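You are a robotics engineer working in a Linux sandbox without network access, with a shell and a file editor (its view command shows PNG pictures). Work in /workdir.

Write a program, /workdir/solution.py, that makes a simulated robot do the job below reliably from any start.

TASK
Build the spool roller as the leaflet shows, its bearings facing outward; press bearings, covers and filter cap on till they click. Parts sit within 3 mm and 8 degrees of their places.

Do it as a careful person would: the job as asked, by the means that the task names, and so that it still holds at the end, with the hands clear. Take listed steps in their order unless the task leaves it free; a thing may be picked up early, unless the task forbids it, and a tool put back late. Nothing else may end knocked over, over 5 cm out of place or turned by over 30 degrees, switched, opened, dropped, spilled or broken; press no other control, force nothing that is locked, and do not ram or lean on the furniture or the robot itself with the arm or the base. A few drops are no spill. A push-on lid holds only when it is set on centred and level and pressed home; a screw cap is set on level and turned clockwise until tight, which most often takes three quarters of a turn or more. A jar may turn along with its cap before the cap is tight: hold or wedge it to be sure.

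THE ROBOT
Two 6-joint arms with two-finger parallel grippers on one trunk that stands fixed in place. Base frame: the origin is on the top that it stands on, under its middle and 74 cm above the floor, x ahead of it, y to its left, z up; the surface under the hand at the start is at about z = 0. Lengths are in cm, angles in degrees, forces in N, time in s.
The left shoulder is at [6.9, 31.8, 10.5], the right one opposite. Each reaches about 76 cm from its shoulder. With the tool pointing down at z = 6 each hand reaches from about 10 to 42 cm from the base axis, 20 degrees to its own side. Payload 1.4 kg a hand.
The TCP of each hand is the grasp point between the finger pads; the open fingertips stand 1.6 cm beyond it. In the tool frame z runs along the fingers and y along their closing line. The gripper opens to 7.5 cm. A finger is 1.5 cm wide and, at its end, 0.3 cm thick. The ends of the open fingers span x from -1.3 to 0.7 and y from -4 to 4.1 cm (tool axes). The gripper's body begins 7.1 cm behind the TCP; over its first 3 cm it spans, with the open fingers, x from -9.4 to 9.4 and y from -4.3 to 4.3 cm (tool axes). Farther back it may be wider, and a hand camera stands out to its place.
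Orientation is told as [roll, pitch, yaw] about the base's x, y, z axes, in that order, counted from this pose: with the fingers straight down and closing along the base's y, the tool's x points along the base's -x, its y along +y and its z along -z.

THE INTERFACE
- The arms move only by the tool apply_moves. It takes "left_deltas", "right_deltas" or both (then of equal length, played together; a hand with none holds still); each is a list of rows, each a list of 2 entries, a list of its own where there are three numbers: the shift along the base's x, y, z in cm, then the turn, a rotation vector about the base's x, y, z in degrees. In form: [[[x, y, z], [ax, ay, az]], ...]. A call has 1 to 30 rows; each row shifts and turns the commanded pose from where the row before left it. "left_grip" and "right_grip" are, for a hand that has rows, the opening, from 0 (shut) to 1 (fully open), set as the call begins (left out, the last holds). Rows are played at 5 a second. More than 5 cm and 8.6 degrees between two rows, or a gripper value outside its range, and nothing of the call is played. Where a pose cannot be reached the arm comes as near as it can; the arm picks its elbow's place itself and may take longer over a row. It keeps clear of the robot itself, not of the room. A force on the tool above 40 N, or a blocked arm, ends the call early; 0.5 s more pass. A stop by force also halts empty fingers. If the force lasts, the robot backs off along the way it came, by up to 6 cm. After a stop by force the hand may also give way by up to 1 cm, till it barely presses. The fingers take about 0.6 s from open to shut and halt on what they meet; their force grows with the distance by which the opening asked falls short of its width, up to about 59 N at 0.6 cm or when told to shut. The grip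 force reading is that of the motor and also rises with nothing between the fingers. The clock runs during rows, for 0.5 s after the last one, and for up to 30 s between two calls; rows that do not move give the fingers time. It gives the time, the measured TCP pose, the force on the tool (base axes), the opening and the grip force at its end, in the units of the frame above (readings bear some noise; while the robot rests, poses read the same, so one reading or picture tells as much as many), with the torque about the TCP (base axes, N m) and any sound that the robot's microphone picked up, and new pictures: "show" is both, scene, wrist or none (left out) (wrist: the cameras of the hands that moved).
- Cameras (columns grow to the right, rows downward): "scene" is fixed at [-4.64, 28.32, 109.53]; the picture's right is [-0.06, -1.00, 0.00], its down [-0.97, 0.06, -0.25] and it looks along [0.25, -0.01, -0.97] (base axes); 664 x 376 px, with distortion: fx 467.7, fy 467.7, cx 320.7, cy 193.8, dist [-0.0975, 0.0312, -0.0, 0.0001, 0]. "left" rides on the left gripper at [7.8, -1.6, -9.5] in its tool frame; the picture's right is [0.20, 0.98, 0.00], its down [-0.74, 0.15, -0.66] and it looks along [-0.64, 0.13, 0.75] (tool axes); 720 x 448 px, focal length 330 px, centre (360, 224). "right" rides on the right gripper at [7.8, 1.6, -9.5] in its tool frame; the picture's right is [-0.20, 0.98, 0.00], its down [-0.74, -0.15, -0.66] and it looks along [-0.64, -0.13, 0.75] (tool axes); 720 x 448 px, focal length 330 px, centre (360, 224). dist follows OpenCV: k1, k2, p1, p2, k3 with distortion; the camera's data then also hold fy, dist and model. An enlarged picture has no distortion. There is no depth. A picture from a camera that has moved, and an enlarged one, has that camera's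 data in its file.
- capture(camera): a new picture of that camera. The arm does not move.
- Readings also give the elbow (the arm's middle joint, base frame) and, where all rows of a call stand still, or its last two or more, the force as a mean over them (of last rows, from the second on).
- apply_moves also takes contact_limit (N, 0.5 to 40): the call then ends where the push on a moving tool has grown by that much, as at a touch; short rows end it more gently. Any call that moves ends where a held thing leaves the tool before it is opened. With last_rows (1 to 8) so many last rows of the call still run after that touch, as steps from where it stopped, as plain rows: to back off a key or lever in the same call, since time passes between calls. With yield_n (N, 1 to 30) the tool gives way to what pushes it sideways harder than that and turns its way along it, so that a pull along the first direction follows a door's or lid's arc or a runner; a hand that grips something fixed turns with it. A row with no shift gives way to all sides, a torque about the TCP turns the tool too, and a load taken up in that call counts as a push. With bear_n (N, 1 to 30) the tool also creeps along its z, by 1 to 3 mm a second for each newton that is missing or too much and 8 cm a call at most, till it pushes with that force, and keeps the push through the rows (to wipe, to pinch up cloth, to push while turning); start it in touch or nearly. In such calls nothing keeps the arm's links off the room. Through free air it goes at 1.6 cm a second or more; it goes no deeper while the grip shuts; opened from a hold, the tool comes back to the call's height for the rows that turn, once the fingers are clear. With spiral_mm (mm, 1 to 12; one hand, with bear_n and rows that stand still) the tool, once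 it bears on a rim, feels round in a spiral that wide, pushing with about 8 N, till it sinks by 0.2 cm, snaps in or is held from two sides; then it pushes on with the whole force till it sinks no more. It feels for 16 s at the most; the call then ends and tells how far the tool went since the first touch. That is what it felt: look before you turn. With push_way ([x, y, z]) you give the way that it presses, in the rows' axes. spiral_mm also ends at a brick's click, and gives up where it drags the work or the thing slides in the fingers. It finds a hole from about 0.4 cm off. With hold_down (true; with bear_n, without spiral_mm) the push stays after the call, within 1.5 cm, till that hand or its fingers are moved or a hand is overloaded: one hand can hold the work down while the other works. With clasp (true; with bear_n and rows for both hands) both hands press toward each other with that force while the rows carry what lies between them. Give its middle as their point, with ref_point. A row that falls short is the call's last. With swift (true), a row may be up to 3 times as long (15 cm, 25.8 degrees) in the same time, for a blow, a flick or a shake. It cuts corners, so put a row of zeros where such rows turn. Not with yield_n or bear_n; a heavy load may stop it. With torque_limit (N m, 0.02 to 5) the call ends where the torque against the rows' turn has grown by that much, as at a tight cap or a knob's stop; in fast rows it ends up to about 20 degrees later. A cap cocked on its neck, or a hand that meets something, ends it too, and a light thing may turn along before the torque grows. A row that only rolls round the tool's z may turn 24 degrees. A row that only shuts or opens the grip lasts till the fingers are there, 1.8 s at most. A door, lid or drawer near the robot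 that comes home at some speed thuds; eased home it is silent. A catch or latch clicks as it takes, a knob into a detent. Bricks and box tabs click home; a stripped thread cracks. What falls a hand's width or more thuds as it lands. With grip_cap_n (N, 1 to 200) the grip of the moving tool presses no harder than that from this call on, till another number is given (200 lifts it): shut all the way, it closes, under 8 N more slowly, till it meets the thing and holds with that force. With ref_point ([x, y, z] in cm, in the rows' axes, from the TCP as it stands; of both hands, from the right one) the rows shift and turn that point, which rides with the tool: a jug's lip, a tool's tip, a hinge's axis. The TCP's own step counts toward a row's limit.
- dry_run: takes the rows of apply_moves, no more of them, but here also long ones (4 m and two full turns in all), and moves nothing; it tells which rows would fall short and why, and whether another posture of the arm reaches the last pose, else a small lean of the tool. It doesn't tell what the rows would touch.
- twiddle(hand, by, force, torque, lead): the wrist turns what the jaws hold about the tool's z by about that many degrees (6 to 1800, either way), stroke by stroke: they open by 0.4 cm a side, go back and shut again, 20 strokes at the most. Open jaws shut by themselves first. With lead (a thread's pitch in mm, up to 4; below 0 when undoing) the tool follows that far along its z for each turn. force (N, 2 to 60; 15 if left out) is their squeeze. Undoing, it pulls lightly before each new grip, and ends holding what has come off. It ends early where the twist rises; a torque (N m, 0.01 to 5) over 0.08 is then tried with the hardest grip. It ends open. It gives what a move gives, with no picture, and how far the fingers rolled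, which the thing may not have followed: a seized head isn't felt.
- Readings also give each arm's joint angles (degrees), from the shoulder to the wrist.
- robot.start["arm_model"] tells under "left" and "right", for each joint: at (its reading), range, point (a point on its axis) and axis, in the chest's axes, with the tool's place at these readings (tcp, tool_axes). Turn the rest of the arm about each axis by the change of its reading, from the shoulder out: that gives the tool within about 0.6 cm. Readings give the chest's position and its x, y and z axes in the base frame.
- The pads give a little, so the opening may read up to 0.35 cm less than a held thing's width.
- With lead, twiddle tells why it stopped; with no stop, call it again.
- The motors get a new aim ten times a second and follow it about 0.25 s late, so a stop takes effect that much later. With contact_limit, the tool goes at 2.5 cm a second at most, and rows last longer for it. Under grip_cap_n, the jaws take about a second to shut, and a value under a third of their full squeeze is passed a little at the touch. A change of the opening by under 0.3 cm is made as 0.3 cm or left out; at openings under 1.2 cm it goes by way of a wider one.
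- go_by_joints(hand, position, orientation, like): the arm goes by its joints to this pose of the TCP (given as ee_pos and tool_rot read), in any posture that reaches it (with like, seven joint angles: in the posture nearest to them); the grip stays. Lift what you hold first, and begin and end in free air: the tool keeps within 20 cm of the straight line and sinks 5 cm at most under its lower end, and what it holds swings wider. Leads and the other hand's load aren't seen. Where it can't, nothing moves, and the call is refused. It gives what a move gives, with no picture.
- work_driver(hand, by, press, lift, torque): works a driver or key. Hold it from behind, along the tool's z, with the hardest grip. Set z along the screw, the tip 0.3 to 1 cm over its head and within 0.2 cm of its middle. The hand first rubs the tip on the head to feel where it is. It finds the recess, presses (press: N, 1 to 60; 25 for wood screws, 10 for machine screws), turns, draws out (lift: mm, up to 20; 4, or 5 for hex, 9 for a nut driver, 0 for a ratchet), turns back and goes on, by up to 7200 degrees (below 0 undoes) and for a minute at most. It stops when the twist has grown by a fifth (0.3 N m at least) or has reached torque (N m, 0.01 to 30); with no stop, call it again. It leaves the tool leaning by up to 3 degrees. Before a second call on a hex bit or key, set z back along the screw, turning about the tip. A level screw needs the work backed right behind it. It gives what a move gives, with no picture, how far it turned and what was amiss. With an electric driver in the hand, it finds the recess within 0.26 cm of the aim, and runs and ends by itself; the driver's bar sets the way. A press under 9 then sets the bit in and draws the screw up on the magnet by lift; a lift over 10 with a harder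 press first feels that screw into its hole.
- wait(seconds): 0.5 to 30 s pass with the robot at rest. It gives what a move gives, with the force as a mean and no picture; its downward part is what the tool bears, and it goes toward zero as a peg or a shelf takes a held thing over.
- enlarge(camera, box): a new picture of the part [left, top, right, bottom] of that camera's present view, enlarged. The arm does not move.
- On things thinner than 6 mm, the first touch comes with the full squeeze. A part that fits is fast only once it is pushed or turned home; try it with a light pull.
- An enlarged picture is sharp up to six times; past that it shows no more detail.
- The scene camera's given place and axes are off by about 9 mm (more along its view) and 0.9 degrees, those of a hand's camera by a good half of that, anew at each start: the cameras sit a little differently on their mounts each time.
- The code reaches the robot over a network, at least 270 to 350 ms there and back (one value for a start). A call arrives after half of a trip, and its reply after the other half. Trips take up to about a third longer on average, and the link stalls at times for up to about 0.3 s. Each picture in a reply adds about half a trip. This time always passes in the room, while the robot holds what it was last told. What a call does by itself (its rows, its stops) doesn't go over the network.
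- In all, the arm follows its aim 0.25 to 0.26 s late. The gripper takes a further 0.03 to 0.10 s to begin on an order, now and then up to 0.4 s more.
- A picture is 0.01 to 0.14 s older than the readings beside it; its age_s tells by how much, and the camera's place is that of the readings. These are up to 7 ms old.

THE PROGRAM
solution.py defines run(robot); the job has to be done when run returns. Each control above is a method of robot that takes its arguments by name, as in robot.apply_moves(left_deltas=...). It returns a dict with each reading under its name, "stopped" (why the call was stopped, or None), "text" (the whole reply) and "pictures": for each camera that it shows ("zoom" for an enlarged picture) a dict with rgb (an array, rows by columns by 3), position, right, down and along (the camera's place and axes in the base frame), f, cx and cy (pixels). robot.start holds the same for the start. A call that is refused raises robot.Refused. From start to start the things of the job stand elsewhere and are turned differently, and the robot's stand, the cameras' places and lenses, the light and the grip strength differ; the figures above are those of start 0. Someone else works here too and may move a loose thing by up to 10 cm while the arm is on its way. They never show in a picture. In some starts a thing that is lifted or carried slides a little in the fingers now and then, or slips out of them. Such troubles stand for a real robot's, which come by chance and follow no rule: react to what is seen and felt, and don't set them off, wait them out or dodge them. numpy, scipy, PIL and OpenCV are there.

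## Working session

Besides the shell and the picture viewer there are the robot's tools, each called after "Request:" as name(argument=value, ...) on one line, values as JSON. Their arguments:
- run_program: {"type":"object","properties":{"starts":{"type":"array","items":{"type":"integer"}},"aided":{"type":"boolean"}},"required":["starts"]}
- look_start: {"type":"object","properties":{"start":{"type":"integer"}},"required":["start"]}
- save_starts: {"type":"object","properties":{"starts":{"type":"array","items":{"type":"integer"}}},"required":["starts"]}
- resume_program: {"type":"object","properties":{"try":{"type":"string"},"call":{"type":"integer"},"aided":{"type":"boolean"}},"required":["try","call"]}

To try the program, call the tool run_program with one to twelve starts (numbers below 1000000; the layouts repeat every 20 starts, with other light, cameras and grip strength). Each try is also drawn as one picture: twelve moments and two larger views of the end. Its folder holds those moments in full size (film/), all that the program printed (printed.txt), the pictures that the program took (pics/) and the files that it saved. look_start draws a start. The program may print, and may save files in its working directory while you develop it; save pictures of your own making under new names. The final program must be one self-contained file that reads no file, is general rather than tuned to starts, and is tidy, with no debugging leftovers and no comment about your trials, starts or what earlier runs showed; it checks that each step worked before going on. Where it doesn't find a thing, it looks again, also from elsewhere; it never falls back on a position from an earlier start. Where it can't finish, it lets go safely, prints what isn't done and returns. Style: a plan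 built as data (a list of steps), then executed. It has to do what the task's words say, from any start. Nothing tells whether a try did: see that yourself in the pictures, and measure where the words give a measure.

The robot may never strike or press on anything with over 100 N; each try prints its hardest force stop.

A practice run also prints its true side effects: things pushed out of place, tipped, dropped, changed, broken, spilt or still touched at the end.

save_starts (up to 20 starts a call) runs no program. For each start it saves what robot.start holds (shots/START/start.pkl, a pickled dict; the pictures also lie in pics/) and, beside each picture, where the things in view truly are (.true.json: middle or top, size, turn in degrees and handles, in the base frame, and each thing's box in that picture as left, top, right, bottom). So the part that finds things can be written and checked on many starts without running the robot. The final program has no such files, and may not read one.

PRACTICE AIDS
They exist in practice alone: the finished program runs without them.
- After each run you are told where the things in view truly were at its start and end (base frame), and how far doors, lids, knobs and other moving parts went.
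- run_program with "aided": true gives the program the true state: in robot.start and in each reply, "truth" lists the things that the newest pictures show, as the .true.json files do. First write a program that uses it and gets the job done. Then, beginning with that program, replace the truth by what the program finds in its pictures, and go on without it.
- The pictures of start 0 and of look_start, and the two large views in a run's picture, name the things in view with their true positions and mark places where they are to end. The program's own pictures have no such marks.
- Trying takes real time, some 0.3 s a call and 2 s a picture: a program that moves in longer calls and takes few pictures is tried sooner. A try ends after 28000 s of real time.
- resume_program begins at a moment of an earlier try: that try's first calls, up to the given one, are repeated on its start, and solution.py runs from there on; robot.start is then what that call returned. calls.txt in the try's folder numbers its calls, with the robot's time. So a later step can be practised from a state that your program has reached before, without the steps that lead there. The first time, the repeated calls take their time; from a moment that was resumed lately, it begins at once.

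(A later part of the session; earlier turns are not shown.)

```bash
cd /workdir && cat src/0*.py src/10_geom.py src/20_mesh.py src/25_parts.py src/28_plan.py
```

```text
"""Builds the spool roller in the order of its leaflet."""
import heapq
from collections import Counter, namedtuple
from copy import copy
from functools import lru_cache

import cv2
import numpy as np
from scipy.spatial.distance import cdist
from scipy.spatial.transform import Rotation

# ---------------------------------------------------------------- poses (cm, degrees)

X, Y, Z = np.eye(3)


def turn(vector):
    return cv2.Rodrigues(np.radians(np.asarray(vector, float)))[0]


def turn_of(matrix):
    return Rotation.from_matrix(matrix[:3, :3]).as_rotvec(degrees=True)


def pose(place=(0, 0, 0), axes=np.eye(3)):
    result = np.eye(4)
    result[:3, :3], result[:3, 3] = axes, place
    return result


def spin(vector):
    return pose(axes=turn(vector))


def inv(a):
    return pose(-a[:3, :3].T @ a[:3, 3], a[:3, :3].T)


def apply(a, points):
    return np.asarray(points, float) @ a[:3, :3].T + a[:3, 3]


def size(vector):
    return np.linalg.norm(vector, axis=-1)


def unit(vector):
    vector = np.asarray(vector, float)
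    return vector / np.maximum(size(vector), 1e-12)[..., None]


def frame(place, y, z):
    """The pose at `place` whose z is as given and whose y is as near as can be."""
    z = unit(z)
    x = unit(np.cross(y, z))
    return pose(place, np.column_stack([x, np.cross(z, x), z]))


def nudged(a, step):
    """Pose `a` shifted and turned about its own origin, along the outer axes."""
    return pose(a[:3, 3] + step[:3], turn(step[3:]) @ a[:3, :3])


def step_between(a, b):
    return np.r_[b[:3, 3] - a[:3, 3], turn_of(b[:3, :3] @ a[:3, :3].T)]


def angle(a, b):
    return np.degrees(np.arccos(np.clip(unit(a) @ unit(b), -1, 1)))


def turn_onto(a, b):
    """The least turn that takes direction `a` to direction `b`."""
    return turn(unit(np.cross(a, b)) * angle(a, b))


def heading(vector):
    return np.degrees(np.arctan2(vector[1], vector[0]))


# ---------------------------------------------------------------- shapes

class Shape:
    """A surface made of lofts. A loft is a list of closed, counter-clockwise outlines, from the bottom up."""

    def __init__(self, *lofts, paint=None):
        faces, normals, ends, sides = [], [], [], []
        for loft in lofts:
            a = np.array(loft, float)
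            b = np.roll(a, -1, axis=1)
            n = unit(np.cross(b[1:] - a[:-1], a[1:] - b[:-1]))
            faces += [np.stack([a[:-1], b[:-1], b[1:]], 2), np.stack([a[:-1], b[1:], a[1:]], 2)]
            normals += [n, n]
            ends += [np.stack([a[1:-1], b[1:-1]], 2), np.stack([a[:-1], a[1:]], 2)]
            sides += [np.stack([n[:-1], n[1:]], 2), np.stack([np.roll(n, 1, axis=1), n], 2)]
        faces = np.concatenate([f.reshape(-1, 3, 3) for f in faces])
        solid = size(np.cross(faces[:, 1] - faces[:, 0], faces[:, 2] - faces[:, 0])) > 1e-7
        self.faces = faces[solid]
        self.normals = np.concatenate([n.reshape(-1, 3) for n in normals])[solid]
        ends = np.concatenate([e.reshape(-1, 2, 3) for e in ends])
        sides = np.concatenate([s.reshape(-1, 2, 3) for s in sides])
        flatness = (sides[:, 0] * sides[:, 1]).sum(1)
        real = (flatness < 0.99999) & (size(ends[:, 1] - ends[:, 0]) > 1e-6)
        self.ends, self.sides, self.sharp = ends[real], sides[real], flatness[real] < 0.85
        self.paint = paint
        self.pieces = [np.reshape(loft, (-1, 3)) for loft in lofts]
        self.corners = np.concatenate(self.pieces)

    def facing(self, eye):
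        return self.faces[((eye - self.faces[:, 0]) * self.normals).sum(1) > 1e-4]

    def hides(self, eye, points):
        """Which of the points lie behind this shape, seen from `eye` (all in the shape's frame)."""
        f = self.facing(eye) - eye
        dual = np.cross(np.roll(f, -1, axis=1), np.roll(f, -2, axis=1))
        volume = (dual[:, 0] * f[:, 0]).sum(1)
        keep = np.abs(volume) > 1e-7
        dual = dual[keep] / volume[keep, None, None]
        a, b, c = ((points - eye) @ dual[:, k].T for k in range(3))
        return ((a > 0) & (b > 0) & (c > 0) & (a + b + c > 1.001)).any(1)

    def edge_marks(self, eye, spacing):
        """Evenly spaced marks on the creases and outlines that face `eye`: edge, share of its length, is outline."""
        front = ((eye - self.ends[:, :1]) * self.sides).sum(2) > 0
        outline = front[:, 0] != front[:, 1]
        edges = np.flatnonzero(outline | (self.sharp & front[:, 0]))
        rays = unit(self.ends[edges] - eye)
        length = size(rays[:, 1] - rays[:, 0])
        run = np.cumsum(length)
        marks = np.arange(spacing / 2, run[-1], spacing)
        k = np.searchsorted(run, marks)
        return edges[k], 1 - (run[k] - marks) / length[k], outline[edges[k]]

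    def on_edges(self, edges, shares):
        a, b = self.ends[edges, 0], self.ends[edges, 1]
        return a + (b - a) * shares[:, None], unit(b - a)


def oblong(half_x, half_y, z, at=(0, 0), corner=0.0):
    angles = np.radians(np.linspace(0, 90, 7 if corner > 0.5 else 4) if corner else [45.0])
    return [(at[0] + sx * (half_x - corner) + corner * np.cos(a + k * np.pi / 2),
             at[1] + sy * (half_y - corner) + corner * np.sin(a + k * np.pi / 2), z)
            for k, (sx, sy) in enumerate([(1, 1), (-1, 1), (-1, -1), (1, -1)]) for a in angles]


def closed(*outlines):
    first, last = (np.tile(np.mean(o, axis=0), (len(o), 1)) for o in (outlines[0], outlines[-1]))
    return [first, *outlines, last]


def block(half_x, half_y, low, high, at=(0, 0), corner=0.0):
    return closed(oblong(half_x, half_y, low, at, corner), oblong(half_x, half_y, high, at, corner))


def rounded_block(half_x, half_y, low, high, bevel, at=(0, 0), corner=0.0):
    corner = max(corner, 1.05 * bevel)
    steps = [(bevel * (1 - np.sin(a)), bevel * (1 - np.cos(a))) for a in np.radians([0, 30, 60, 90])]
    levels = [(inset, low + rise) for inset, rise in steps] + [(inset, high - rise) for inset, rise in steps[::-1]]
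    return closed(*[oblong(half_x - inset, half_y - inset, z, at, corner - inset) for inset, z in levels])


def lathe(profile, at=(0, 0), facets=40):
    angles = np.arange(facets) * 2 * np.pi / facets
    return [[(at[0] + r * np.cos(a), at[1] + r * np.sin(a), z) for a in angles] for r, z in profile]


# ---------------------------------------------------------------- the kit and the gripper, as shapes

PIN_X = 4.5          # a cheek's pins and a cover's holes, either side of the middle
PIN_TOP = 1.7        # from a cheek's mid-plane
SLOT_X, SLOT_Y, SLOT_TOP = 2.355, 2.8, 2.39
RING_Y, RING_TOP = -6.9, 4.59
TIP = np.array([0.08, 0.0, 1.4])     # between the ends of the fingers, in tool axes
FRONT = 0.68         # the tool's x at the straight edge of a finger
# Sections through a finger: z, x of its sloping edge, and inner and outer y beyond the opening.
FINGER = np.array([(-7.1, -8.5, 0.4, 2.4), (-5.6, -7.0, 0.35, 2.5), (-4.76, -6.07, 0.3, 2.23),
                   (-1.23, -2.93, 0.1, 0.764), (0.06, -1.79, 0.025, 0.532), (1.32, -0.4, -0.048, 0.242)])


def base_shape():
    slots = [[oblong(0.64 - inset, 2.835 - inset, z, (side * SLOT_X, SLOT_Y))
              for inset, z in [(-0.01, 1.001), (0, 1.001), (0, SLOT_TOP), (0.165, SLOT_TOP), (0.32, 2.235), (0.32, 1)]]
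             for side in (-1, 1)]
    ring = lathe([(0.94, 3.62), (1.55, 3.62), (1.55, RING_TOP), (1.08, RING_TOP), (0.93, 4.44), (0.93, 3.62),
                  (0.94, 3.62)], (0, RING_Y))
    post = block(0.88, 0.56, 0.9, RING_TOP, (0, -8.9))
    return Shape(rounded_block(4.94, 9.93, 0.28, 1, 0.12), post, ring, *slots, paint="base")


def cheek_shape():
    tab = closed(oblong(2.36, 0.16, -3.3), oblong(2.5, 0.298, -3.16), oblong(2.5, 0.298, -1.8))[:-1]
    pins = [lathe([(0.56, 0.29), (0.55, 0.29), (0.55, 0.35), (0.36, 0.35), (0.36, PIN_TOP - 0.16), (0.24, PIN_TOP),
                   (0, PIN_TOP)], (side * PIN_X, 0), 24) for side in (-1, 1)]
    return Shape(block(6.19, 1.69, -0.29, 0.29, (0, -0.1), 1.0), apply(spin([-90, 0, 0]), tab), *pins, paint="cheek")


def cover_shape():
    holes = [lathe([(0.435, 0.221), (0.425, 0.221), (0.425, -0.221), (0.435, -0.221)], (side * PIN_X, 0), 24)
             for side in (-1, 1)]
    rib = [oblong(2.8 + out, 0.44 + out, 0.221, corner=0.16 + out) for out in (0.01, 0)]
    rib += rounded_block(2.8, 0.44, 0, 1.1, 0.15, corner=0.16)[5:]
    return Shape(block(6, 1.4, -0.22, 0.22), rib, *holes, paint="cover")


def bearing_shape():
    half = [(0.4, 0.3), (0.45, 0.35), (0.6, 0.35), (0.6, 0.33), (0.92, 0.33), (0.92, 0.35), (1.1, 0.35)]
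    return Shape(lathe([(r, -z) for r, z in half] + half[::-1] + [(0.4, -0.3)]))


@lru_cache(None)
def hand_shape(opening, whole=True):
    """The fingers with their roots and the body behind them, or else their plain parts alone."""
    fingers = [closed(*[[(x, side * (opening / 2 + y), z)
                         for x, y in [(FRONT, inner), (FRONT, outer), (back, outer), (back, inner)][::side]]
                        for z, back, inner, outer in FINGER[0 if whole else 2:]]) for side in (1, -1)]
    return Shape(*fingers, *[block(5.2, 3.6, -10, -7, (-4.3, 0))] * whole)


SHAPES = {
    "base": base_shape(),
    "cheek": cheek_shape(),
    "cover": cover_shape(),
    "bearing": bearing_shape(),
    "cup": Shape(lathe([(0, -1.35), (0.75, -1.35), (0.9, -1.2), (0.9, -0.35)]),
                 lathe([(0.9, -0.35), (1.4, -0.35), (1.4, 0.72), (1.26, 0.72), (1.26, 1.33), (1.1, 1.33), (1.1, -0.2),
                        (0, -0.2)]), paint="cup"),
    "plug": Shape(lathe([(0, -1.25), (0.87, -1.25), (1, -1.12), (1, 1.12), (0.87, 1.25), (0, 1.25)]), paint="plug"),
    "cap": Shape(lathe([(0, 0.6), (1.3, 0.6), (1.3, -1.2), (1.55, -1.2), (1.55, 0.75), (1.0, 1.0), (0.5, 1.15),
                        (0, 1.2)]), paint="cap"),
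}


# ---------------------------------------------------------------- the plan

# `seat` is the part's place in the base's frame; `cheek` is the step of the cheek whose pins take it, if any.
Step = namedtuple("Step", "name kind seat cheek", defaults=[None])

NEAR = Step("near cheek", "cheek", frame((-SLOT_X, SLOT_Y, 4.28), Z, -X))
FAR = Step("far cheek", "cheek", frame((SLOT_X, SLOT_Y, 4.28), Z, X))
PLAN = [
    NEAR,
    FAR,
    Step("first near bearing", "bearing", NEAR.seat @ pose((PIN_X, 0, 0.7)), NEAR),
    Step("second near bearing", "bearing", NEAR.seat @ pose((-PIN_X, 0, 0.7)), NEAR),
    Step("near cover", "cover", NEAR.seat @ pose((0, 0, 1.32)), NEAR),
    Step("first far bearing", "bearing", FAR.seat @ pose((-PIN_X, 0, 0.7)), FAR),
    Step("second far bearing", "bearing", FAR.seat @ pose((PIN_X, 0, 0.7)), FAR),
    Step("far cover", "cover", FAR.seat @ pose((0, 0, 1.32)), FAR),
    Step("filter cup", "cup", pose((0, RING_Y, 4.94))),
    Step("felt plug", "plug", pose((0, RING_Y, 6.0))),
    Step("filter cap", "cap", pose((0, RING_Y, 6.86))),
]
STEP_NAMED = {step.name: step for step in PLAN}

# How a part goes in, by its distance from the seat: where it first touches, how far the hand aims,
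# and how near it has to be before it is let go. `squeeze` is the grip in N.
Fit = namedtuple("Fit", "touch aim near squeeze")
FITS = {
    "cheek": Fit(1.4, -0.5, 0.35, 40),
    "bearing": Fit(1.35, 0.25, 0.85, 30),
    "cover": Fit(0.6, -0.4, 0.42, 40),
    "cup": Fit(1.0, -0.4, 0.3, 15),
    "plug": Fit(1.55, -0.1, 0.6, 7),
    "cap": Fit(1.6, -0.1, 0.5, 20),
}

cat: 'src/0*.py': No such file or directory
```

```bash
cd /workdir && cat src/30_vision.py src/40_arm.py
```

```text
# ---------------------------------------------------------------- seeing

RANDOM = np.random.default_rng(1)


def ramp(value, low, high):
    return np.clip((value - low) / (high - low), 0, 1)


def grown(mask, pixels):
    return cv2.dilate(mask, np.ones((2 * int(pixels) + 1,) * 2, np.uint8))


def chroma(rgb):
    """How much redder than green and how much greener than blue, as logarithms."""
    level = np.log(rgb + 6)
    return level[..., 0] - level[..., 1], level[..., 1] - level[..., 2]


def wood_tint(rgb):
    """The bench's chroma in this camera: the yardstick for all other colours."""
    red, warm = chroma(np.asarray(rgb, np.float32))
    wood = (red > 0.03) & (red < 0.35) & (warm > 0.15) & (warm < 0.6) & (rgb[..., 1] > 80)
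    return (float(np.median(red[wood])), float(np.median(warm[wood]))) if wood.any() else (0.16, 0.27)


class Picture:
    """A picture, the pose of its camera, and the shapes (with their poses) that stand in its view."""

    def __init__(self, shot, eye, tint, blockers=()):
        self.rgb = np.asarray(shot["rgb"], np.float32)
        self.focal, self.centre = shot["f"], np.array([shot["cx"], shot["cy"]]) - 0.5
        self.eye, self.tint, self.blockers = eye, tint, list(blockers)
        self.extent = np.array(self.rgb.shape[1::-1])
        self.kept = {}

    def pixels(self, points):
        ahead = apply(inv(self.eye), points)
        return ahead[..., :2] / np.maximum(ahead[..., 2:], 0.3) * self.focal + self.centre

    def ground(self, pixels, height):
        """Where the rays through these pixels meet the level `height`."""
        flat = (np.asarray(pixels, float) - self.centre) / self.focal
        rays = np.concatenate([flat, np.ones_like(flat[..., :1])], -1) @ self.eye[:3, :3].T
        return self.eye[:3, 3] + rays * (height - self.eye[2, 3]) / np.minimum(rays[..., 2:], -0.01)

    def smooth(self, blur):
        blur = 0.8 * 2 ** max(0, round(np.log2(blur / 0.8)))
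        if blur not in self.kept:
            self.kept[blur] = cv2.GaussianBlur(16 * np.sqrt(self.rgb + 4), (0, 0), blur)
        return self.kept[blur]

    def paint(self, kind):
        """For each pixel, from 0 to 1, how well it has the colour of that kind of thing."""
        if kind not in self.kept:
            rgb = cv2.GaussianBlur(self.rgb, (0, 0), 1.0)
            red, warm = chroma(rgb)
            wood_red, wood_warm = self.tint
            wood = (np.abs(red - wood_red) < 0.08) & (np.abs(warm - wood_warm) < 0.12)
            light = rgb[..., 0] / (np.median(rgb[..., 0][wood]) if wood.mean() > 0.05 else 170.0)
            grey = ramp((red + warm) / (wood_red + wood_warm), 0.75, 0.45) * ramp(red, -0.25, -0.15)
            crimson = ramp(red - 1.3 * warm, 0.15, 0.35) * ramp(red - wood_red, 0.08, 0.2)
            self.kept[kind] = {
                "cheek": ramp(red - wood_red, 0.11, 0.23) * (1 - crimson) * ramp(light + ramp(red, 0.5, 1), 0.4, 0.65),
                "cover": ramp(red, -0.15, -0.35) * ramp(warm, -0.2, -0.1),
                "plug": ramp(warm - wood_warm - 2 * (red - wood_red), 0.2, 0.38) * ramp(warm - wood_warm, 0.05, 0.2),
                "cap": crimson,
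                "bearing": crimson,
                "cup": grey * ramp(light, 0.4, 0.6),
                "paper": grey * ramp(light, 0.75, 0.9),
                "wood": wood,
                "base": np.maximum(grey * ramp(light, 0.95, 0.75), ramp(light, 0.3, 0.2)),
            }[kind].astype(np.float32)
        return self.kept[kind]

    def silhouette(self, shape, where, shrink=1):
        mask = np.zeros(self.extent[::-1] // shrink, np.uint8)
        for piece in shape.pieces:
            corners = np.clip(self.pixels(apply(where, piece)) / shrink * 8, -1e5, 1e5).astype(np.int32)
            cv2.fillConvexPoly(mask, cv2.convexHull(corners), 1, shift=3)
        return mask

    def open_view(self):
        if "open" not in self.kept:
            blocked = np.zeros(self.extent[::-1], np.uint8)
            for shape, where in self.blockers:
                blocked |= self.silhouette(shape, where)
            self.kept["open"] = 1 - grown(blocked, 2 + self.focal / 200)
        return self.kept["open"]

    def edges(self):
        """The strength, from 0 to 1, of the picture's edges, one pixel wide."""
        if "edges" not in self.kept:
            image = self.smooth(self.focal / 800)
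            dx, dy = (cv2.Sobel(image, cv2.CV_32F, k, 1 - k) for k in (1, 0))
            contrast = np.hypot(dx, dy).max(2)
            least = max(10, 3 * np.median(contrast))
            thin = cv2.Canny(dx.astype(np.int16), dy.astype(np.int16), least, 1.5 * least, L2gradient=True) > 0
            self.kept["edges"] = thin * contrast / (contrast + 2 * least)
        return self.kept["edges"]

    def behind(self, blockers):
        """The same picture with more shapes standing in its view."""
        other = copy(self)
        other.blockers = self.blockers + list(blockers)
        other.kept = {key: value for key, value in self.kept.items() if key != "open"}
        return other

    def marks(self, shape, where, riders=(), count=500):
        """Visible marks on the shape's edges: place on the shape, pixel, outward normal, and whether only
        background lies beyond. Riders are shapes that may hide it, posed in its frame."""
        eye = apply(inv(where), self.eye[:3, 3])
        spacing = 4 / self.focal
        for _ in range(2):
            edges, shares, outline = shape.edge_marks(eye, spacing)
            points, along = shape.on_edges(edges, shares)
            pixels = self.pixels(apply(where, points))
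            keep = np.flatnonzero(((pixels > 5) & (pixels < self.extent - 6)).all(1))
            if len(keep) < 1.2 * count:
                break
            spacing *= len(keep) / count
        keep = keep[~shape.hides(eye, points[keep])]
        for other, at in [*riders, *[(s, inv(where) @ at) for s, at in self.blockers]]:
            keep = keep[~other.hides(apply(inv(at), eye), apply(inv(at), points[keep]))]
        points, pixels = points[keep], pixels[keep]
        outward = unit(np.cross(along[keep], points - eye))
        outward *= np.where((outward * shape.sides[edges[keep]].sum(1)).sum(1) < 0, -1, 1)[:, None]
        tangent = unit(self.pixels(apply(where, points + 0.01 * along[keep])) - pixels)
        normals = tangent[:, ::-1] * [1, -1]
        normals *= np.sign((normals * (self.pixels(apply(where, points + 0.01 * outward)) - pixels)).sum(1))[:, None]
        return points, pixels, normals, outline[keep] & ~shape.hides(eye, eye + 9 * (points + 0.04 * outward - eye))


def sample(image, pixels):
    pixels = pixels.astype(np.float32)
    return cv2.remap(image, pixels[..., 0], pixels[..., 1], cv2.INTER_CUBIC, borderMode=cv2.BORDER_REPLICATE)


STEPS = np.arange(-16, 17)


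def edge_evidence(picture, part, parts, where, reach):
    """Looks for edges across each mark, `reach` cm to either side, in STEPS. Gives how the marks move with the pose,
    the strength and the exact place of the edge at each step, and which marks lie on the outline."""
    shape, at = part
    riders = [(other[0], inv(at) @ other[1]) for other in parts if other is not part]
    points, pixels, normals, outer = picture.marks(shape, where @ at, riders, 200 + 300 // len(parts))
    if not len(points):
        return np.zeros((0, 6)), np.zeros((0, len(STEPS))), np.zeros((0, len(STEPS))), outer
    points, seen = apply(at, points), inv(picture.eye) @ where
    ahead = apply(seen, points)
    step = np.clip(reach * picture.focal / np.median(ahead[:, 2]) / STEPS[-1], 0.4, 6)
    slope = np.c_[normals, -(normals * ahead[:, :2]).sum(1) / ahead[:, 2]] @ seen[:3, :3]
    slope *= picture.focal / ahead[:, 2:] / step
    line = pixels[:, None] + normals[:, None] * step * np.arange(STEPS[0] - 1, STEPS[-1] + 2)[:, None]
    across, along = max(1, step) * normals[:, None], max(1.5, step) * normals[:, None, ::-1] * [1, -1]
    image = picture.smooth(0.7 * step)
    contrast = size(sum(sample(image, line + k * along + across) - sample(image, line + k * along - across)
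                        for k in (-1, 0, 1))) / 3
    before, here, after = contrast[:, :-2], contrast[:, 1:-1], contrast[:, 2:]
    excess = np.maximum(here - np.clip(2 * np.percentile(here, 20), 1, 3.5), 0)
    strength = ((here > before) & (here >= after)) * excess / (excess + 5)
    if shape.paint:
        inside, outside = (sample(picture.paint(shape.paint), line[:, 1:-1] + k * across) for k in (-2.5, 2.5))
        strength *= np.where(outer[:, None], np.clip(0.3 + 0.7 * inside - 0.5 * outside, 0.1, 1),
                             0.3 + 0.15 * (inside + outside))
    place = STEPS + np.clip(0.5 * (before - after) / np.minimum(before - 2 * here + after, -1e-6), -0.5, 0.5)
    return np.c_[slope, np.radians(np.cross(points, slope))], strength, place, outer


def attraction(strength, place, width):
    """For each mark and step: the pull of the edge that draws most, and that edge's place."""
    pulls = strength[:, None] * np.exp(-0.5 * ((STEPS[:, None] - STEPS) / width) ** 2).astype(np.float32)
    pull = np.pad(pulls.max(2), ((0, 0), (1, 1)))
    return pull, np.pad(np.take_along_axis(place, pulls.argmax(2), 1), ((0, 0), (1, 1)))


def best_step(slope, strength, place, stiffness, drift, draws):
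    """The change of pose that lays most marks on edges: random draws of edges, the best of them refined."""
    rows = np.arange(len(slope))

    def under(table, steps):
        return table[rows, np.clip(np.rint(steps @ slope.T).astype(int) - STEPS[0] + 1, 0, len(STEPS) + 1)]

    def solve(slopes, weights, targets):
        weighted = np.swapaxes(slopes * weights[..., None], -1, -2)
        pull = weighted @ targets[..., None] - (stiffness * drift)[:, None]
        return np.linalg.solve(weighted @ slopes + np.diag(stiffness), pull)[..., 0]

    def merit(steps):
        return under(narrow[0], steps).sum(1) - 0.004 * len(rows) * (stiffness * (steps + drift) ** 2).sum(1)

    narrow, wide = attraction(strength, place, 1.6), attraction(strength, place, 3.5)
    steps = np.zeros((1, 6))
    if draws:
        odds = (strength ** 2).ravel().astype(float) + 1e-12
        marks, at = np.divmod(RANDOM.choice(odds.size, (draws, 8), p=odds / odds.sum()), len(STEPS))
        drawn = solve(slope[marks], 1.0 * (np.arange(8) < RANDOM.integers(2, 9, (draws, 1))), place[marks, at])
        steps = np.r_[steps, drawn[np.argsort(-merit(drawn))[:24]]]
    for pull, target in [wide] * 3 + [narrow] * 5:
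        steps = solve(slope, 0.15 * under(pull, steps), under(target, steps))
    step = steps[merit(steps).argmax()]
    return step, under(narrow[0], step[None])[0]


def fit(picture, parts, guess, slack):
    """The pose at which the edges of the parts (shapes with their poses in a common frame) lie on those of the picture,
    and how well they do, from 0 to 1. `slack` is how far the guess may be off, along and about its own axes."""
    slack = np.repeat(np.asarray(slack, float), 6 // len(slack))
    radius = min(4, max(size(apply(at, shape.corners)).max() for shape, at in parts))
    reach = 2 * slack[:3].max() + np.radians(slack[3:].max()) * radius
    where, match = guess, 0.0
    reaches = [reach] + [reach / 2.2 ** k for k in range(6) if reach / 2.2 ** k > 0.06] + [0.03]
    for reach in reaches:
        found = zip(*[edge_evidence(picture, part, parts, where, reach) for part in parts])
        slope, strength, place, outer = (np.concatenate(column) for column in found)
        if len(slope) < 15:
            return guess, 0.0
        drift = step_between(np.eye(4), inv(guess) @ where)
        step, support = best_step(slope, strength, place, slack ** -2.0, drift, 800 if reach > 0.03 else 0)
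        where = where @ pose(step[:3], turn(step[3:]))
        match = np.average(ramp(support, 0.03, 0.25), weights=0.4 + outer)
    return where, match


def colour_match(picture, kind, where):
    """How well the thing's colour lies where it should, from 0 to 1."""
    if kind == "bearing":
        eye = unit(apply(inv(where), picture.eye[:3, 3]))
        seal = picture.pixels(apply(where, lathe([(0.76, 0.33 * np.sign(eye[2]))])))
        shown = sample(picture.open_view(), seal) * (abs(eye[2]) > 0.25)
        return ramp(((sample(picture.paint(kind), seal) * shown).sum() + 1) / (shown.sum() + 1), 0, 0.7)
    drawn = picture.silhouette(SHAPES[kind], where) * picture.open_view()
    patch = (picture.paint(kind) > 0.5) * picture.open_view() * grown(drawn, 2 + 0.1 * np.sqrt(drawn.sum()))
    return (drawn & patch).sum() / max((drawn | patch).sum(), 1)


def edges_explained(picture, kind, where):
    """What share of the edges within the thing's outline its shape accounts for."""
    shape, scale = SHAPES[kind], picture.focal / size(where[:3, 3] - picture.eye[:3, 3])
    drawn = np.zeros(picture.extent[::-1], np.uint8)
    columns, rows = np.rint(picture.marks(shape, where, count=3000)[1]).astype(int).T
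    drawn[rows, columns] = 1
    edges = picture.edges() * picture.open_view() * grown(picture.silhouette(shape, where), 1 + 0.1 * scale)
    return (edges * grown(drawn, 2 + 0.04 * scale)).sum() / max(edges.sum(), 1)


def locate(picture, kind, guess, slack):
    """The pose of a thing near a guess, and how sure that is, from 0 to 1."""
    where, match = fit(picture, [(SHAPES[kind], pose())], guess, slack)
    return where, match * colour_match(picture, kind, where) * edges_explained(picture, kind, where)


def follow(picture, kind, guess, slack):
    """Like `locate`, but it also tries from where the thing's colour is thickest."""
    best = locate(picture, kind, guess, slack)
    if best[1] < 0.55:
        distance = size(guess[:3, 3] - picture.eye[:3, 3])
        reach = int(3 * slack[0] * picture.focal / distance / 4) + 1
        colour = ((picture.paint(kind) - 0.2) * picture.open_view())[::4, ::4].astype(np.float32)
        drawn = picture.silhouette(SHAPES[kind], guess, 4).astype(np.float32)
        shift = np.array(cv2.minMaxLoc(cv2.matchTemplate(np.pad(colour, reach), drawn, cv2.TM_CCORR))[3]) - reach
        shifted = pose(picture.eye[:3, :2] @ shift * 4 * distance / picture.focal) @ guess
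        best = max([best] + [locate(picture, kind, shifted, slack) for _ in range(2)], key=lambda result: result[1])
    return best


def middle_of(mask):
    moments = cv2.moments(mask, True)
    return np.array([moments["m10"], moments["m01"]]) / max(moments["m00"], 1)


def patches(picture, kind):
    """The patches with that kind's colour and about its size: (mask, place on the bench) for each."""
    least, most = {"base": (30, 260), "cheek": (8, 110), "cover": (6, 80), "bearing": (0.5, 4), "plug": (1.5, 10),
                   "cup": (2.5, 16), "cap": (3, 16)}[kind]
    mask = (picture.paint(kind) > 0.4).astype(np.uint8) * picture.open_view()
    mask = cv2.morphologyEx(mask, cv2.MORPH_CLOSE if kind == "bearing" else cv2.MORPH_OPEN, np.ones((3, 3), np.uint8))
    count, labels, stats, middles = cv2.connectedComponentsWithStats(mask)
    places = picture.ground(middles, 1.8)
    ahead = apply(inv(picture.eye), places)
    areas = stats[:, cv2.CC_STAT_AREA] * (ahead[:, 2] / picture.focal) ** 2 * ahead[:, 2] / size(ahead)
    return [((labels == k).astype(np.uint8), places[k]) for k in range(1, count)
            if least < areas[k] < most and size(ahead[k]) < 50]


# How a thing may lie: its tilt, and how readily that is believed.
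RESTS = {"base": {0: 1}, "cheek": {0: 1, 180: 0.85}, "cover": {0: 1, 180: 0.85}, "bearing": {0: 1, 90: 0.7},
         "plug": {0: 1, 90: 1}, "cup": {0: 1, 60: 1, 90: 1, 180: 0.9}, "cap": {0: 1, 25: 1, 90: 0.85, 180: 1}}


def identify(picture, kind, patch, place, tries):
    """The pose of a thing of this kind that best explains the patch, and how sure that is, from 0 to 1."""
    clear, small = picture.open_view()[::2, ::2], patch[::2, ::2]
    slack = {"base": (0.7, 3), "cheek": (0.7, 8), "cover": (0.7, 10)}.get(kind, (0.7, 12))
    is_round = kind in ("bearing", "plug", "cup", "cap")
    results = []
    for tilt, belief in RESTS[kind].items():
        guesses = []
        yaws = range(0, 180 if kind in ("cover", "bearing", "plug") else 360, 30 if is_round else 12)
        for yaw in [0] if is_round and tilt % 180 == 0 else yaws:
            where = pose(place * [1, 1, kind != "base"], turn(yaw * Z) @ turn(tilt * X))
            for _ in range(4):
                drawn = picture.silhouette(SHAPES[kind], where, 2) * clear
                if drawn.any():
                    where = pose(place - picture.ground(2 * middle_of(drawn), place[2])) @ where
            guesses.append(((drawn & small).sum() / max((drawn | small).sum(), 1), where))
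        guesses.sort(key=lambda guess: -guess[0])
        for k in range(tries):
            where, sure = locate(picture, kind, guesses[k % len(guesses)][1], slack)
            results.append((where, sure * belief))
    return max(results, key=lambda result: result[1])


# ---------------------------------------------------------------- the arms and the room they need

SIDE = {"left": 1, "right": -1}
OTHER = {"left": "right", "right": "left"}
JOINT_LOW, JOINT_HIGH = np.array([-148, -88, 2, -88, 2, -118]), np.array([173, 118, 175, 88, 178, 118])
UPPER_ARM, FOREARM, WRIST_DROP = 26.4, np.array([24.5, 0, 6]), 7.395
WRIST = np.array([-4.4, 0, -16.64])     # in tool axes


def shoulder(side):
    return np.array([6, 30 * SIDE[side], 10.5])


def joints_for(side, tool):
    """The six joint angles for a pose of the tool, or for each of many. NaN where it is out of reach."""
    sign, axes = SIDE[side], tool[..., :3, :3]
    x, y, z = np.moveaxis(tool[..., :3, 3] + axes @ WRIST - shoulder(side), -1, 0)
    swing = np.arctan2(y, x)
    cos, sin = np.cos(swing)[..., None], np.sin(swing)[..., None]
    outward, sideways = cos * axes[..., 0, :] + sin * axes[..., 1, :], cos * axes[..., 1, :] - sin * axes[..., 0, :]
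    pitch = np.arctan2(-outward[..., 2], -axes[..., 2, 2])
    bend, roll = np.arcsin(np.clip(sideways[..., 2], -1, 1)), np.arctan2(-sideways[..., 0], sideways[..., 1])
    out, up = np.hypot(x, y) - 2 + WRIST_DROP * np.sin(pitch), z + WRIST_DROP * np.cos(pitch)
    forearm = size(FOREARM)
    with np.errstate(invalid="ignore"):
        fold = np.arccos((out ** 2 + up ** 2 - UPPER_ARM ** 2 - forearm ** 2) / (2 * UPPER_ARM * forearm))
    lift = np.arctan2(out, up) - np.arctan2(forearm * np.sin(fold), UPPER_ARM + forearm * np.cos(fold))
    fold = fold + np.arctan2(FOREARM[2], FOREARM[0])
    return np.degrees(np.stack([-sign * swing, lift, fold, pitch + np.pi - lift - fold,
                                np.pi / 2 + sign * bend, sign * roll], -1))


def joint_room(joints):
    """How far each joint is from its nearer stop."""
    return np.nan_to_num(np.minimum(joints - JOINT_LOW, JOINT_HIGH - joints), nan=-99.0)


def links_for(side, joints):
    """The poses of the upper arm, the forearm, the wrist link and the tool."""
    sign = SIDE[side]
    upper = pose(shoulder(side), turn(-sign * joints[0] * Z)) @ pose(2 * X, turn(joints[1] * Y))
    fore = upper @ pose(UPPER_ARM * Z, turn((joints[2] - 90) * Y))
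    wrist = fore @ pose(FOREARM, turn((joints[3] - 90) * Y))
    rolled = pose(-WRIST_DROP * Z, turn(sign * (joints[4] - 90) * X) @ turn(sign * joints[5] * Z) @ turn(180 * Y))
    return upper, fore, wrist, wrist @ rolled @ pose(-WRIST)


def chain(first, last, count):
    """A row of balls; a ball is x, y, z and radius."""
    return np.linspace(first, last, count)


def carried(where, balls):
    """The balls at a pose, or at each of many poses in turn."""
    places = balls[:, :3] @ np.swapaxes(where[..., :3, :3], -1, -2) + where[..., None, :3, 3]
    return np.c_[places.reshape(-1, 3), np.resize(balls[:, 3], places.size // 3)]


LINK_BALLS = [chain((0, 0, 0, 5), (0, 0, UPPER_ARM, 5), 6),
              chain((5, 0, 6, 4), (*FOREARM, 4), 6),
              np.array([(4, 0, -2, 3), (4, 0, -WRIST_DROP, 3.4), (7.5, 0, -WRIST_DROP, 3.4)])]


@lru_cache(None)
def hand_balls(opening):
    """Balls that fill the fingers, the gripper's body and the camera, in tool axes, with room for a lean."""
    fingers, z = [], TIP[2] - 0.15
    while z > -7.5:
        back, inner, outer = (np.interp(z, FINGER[:, 0], FINGER[:, k]) for k in (1, 2, 3))
        r = (outer - inner) / 2
        count = int((FRONT - back) / (2 * r)) + 1
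        fingers += [chain((back + r, side * (opening / 2 + inner + r), z, r),
                          (FRONT - r, side * (opening / 2 + inner + r), z, r), count) for side in (1, -1)]
        z -= 1.7 * r
    body = [chain((-8, y, -8.6, 1.8), (-0.6, y, -8.6, 1.8), 4) for y in (-3, 0, 3)]
    motors = [chain((-4.4, 0, -11, 3.4), (-4.4, 0, -17.5, 3.4), 3), [(-8, 0, -11.5, 2.4)]]
    camera = [chain((9, -1.6, -11.2, 1.9), (9, 1.6, -11.2, 1.9), 2), chain((0, 0, -13, 1), (6.5, 0, -12, 1.8), 4)]
    balls = np.concatenate(fingers + body + motors + camera)
    balls[:, 3] += 0.03 * size(balls[:, :3] - TIP)
    return balls


def arm_balls(side, joints, hand):
    """All balls of an arm at these angles; `hand` holds those that ride with the tool."""
    return np.concatenate([carried(link, balls) for link, balls in zip(links_for(side, joints), LINK_BALLS + [hand])])


def gap_between(balls, others):
    return (cdist(balls[:, :3], others[:, :3]) - balls[:, 3:] - others[:, 3]).min()


Box = namedtuple("Box", "where half corner")     # its upright edges are rounded by `corner`


def gap_to_boxes(balls, boxes):
    """For each ball, the gap to the nearest box."""
    where, half, corner = (np.array(column) for column in zip(*boxes))
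    beyond = np.abs((balls[None, :, :3] - where[:, None, :3, 3]) @ where[:, :3, :3]) - half[:, None]
    x, y, z = beyond[..., 0] + corner[:, None], beyond[..., 1] + corner[:, None], beyond[..., 2]

    def joined(a, b):
        return np.hypot(np.maximum(a, 0), np.maximum(b, 0)) + np.minimum(np.maximum(a, b), 0)

    return joined(joined(x, y) - corner[:, None], z).min(0) - balls[:, 3]


def boxes_of(kind, where):
    boxes = []
    for piece in SHAPES[kind].pieces:
        low, high = piece.min(0), piece.max(0)
        half = (high - low) / 2
        is_round = abs(half[0] - half[1]) < 0.01
        boxes.append(Box(where @ pose(low + half), half, half[0] * is_round))
    return boxes


@lru_cache(None)
def balls_of(kind):
    """Balls round the edges of a part."""
    ends = SHAPES[kind].ends
    points = np.linspace(ends[:, 0], ends[:, 1], 12).reshape(-1, 3)
    points = points[np.unique(np.rint(points / 1.2), axis=0, return_index=True)[1]]
    return np.c_[points, np.full(len(points), 0.2)]


BENCH = Box(pose((30, 0, -10)), (99, 150, 11.5), 0)     # as high as the boards on it
CAMERA_STAND = [Box(pose((0, 0, 0)), (5.5, 5.5, 11), 5.5), Box(pose((-2, 0, 40)), (4, 4, 40), 4)]


def find_way(start, goal, room, wanted):
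    """Joint angles to pass through, so that `room(joints)` stays above `wanted`, or grows from a tight end."""
    tight = [min(wanted, room(end) - 0.3) for end in (start, goal)]

    def is_free(a, b):
        shares = np.linspace(0, 1, int(np.abs(b - a).max() / 4) + 2)
        for share in sorted(shares, key=lambda s: (4 * s + 0.1) % 1):
            at = a + (b - a) * share
            least = min(wanted, *(low + 0.04 * np.abs(at - end).max() for low, end in zip(tight, (start, goal))))
            if room(at) < least:
                return False
        return True

    if is_free(start, goal):
        return [goal]
    trees = [[[start]], [[goal]]]
    for draw in range(400):
        spread = min(1, 0.25 + draw / 60) * np.array([25, 15, 20, 25, 25, 30])
        via = start + (goal - start) * RANDOM.random(6) + RANDOM.normal([0, -5, -5, 0, 0, 0], spread)
        via = np.clip(via, JOINT_LOW + 3, JOINT_HIGH - 3)
        nearest = [min(tree, key=lambda way: size(way[-1] - via) + 25 * len(way)) for tree in trees]
        linked = [room(via) > wanted and is_free(way[-1], via) for way in nearest]
        if all(linked):
            return nearest[0][1:] + [via] + nearest[1][::-1]
        for tree, way, link in zip(trees, nearest, linked):
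            tree += [way + [via]] * int(link)
    return None
```

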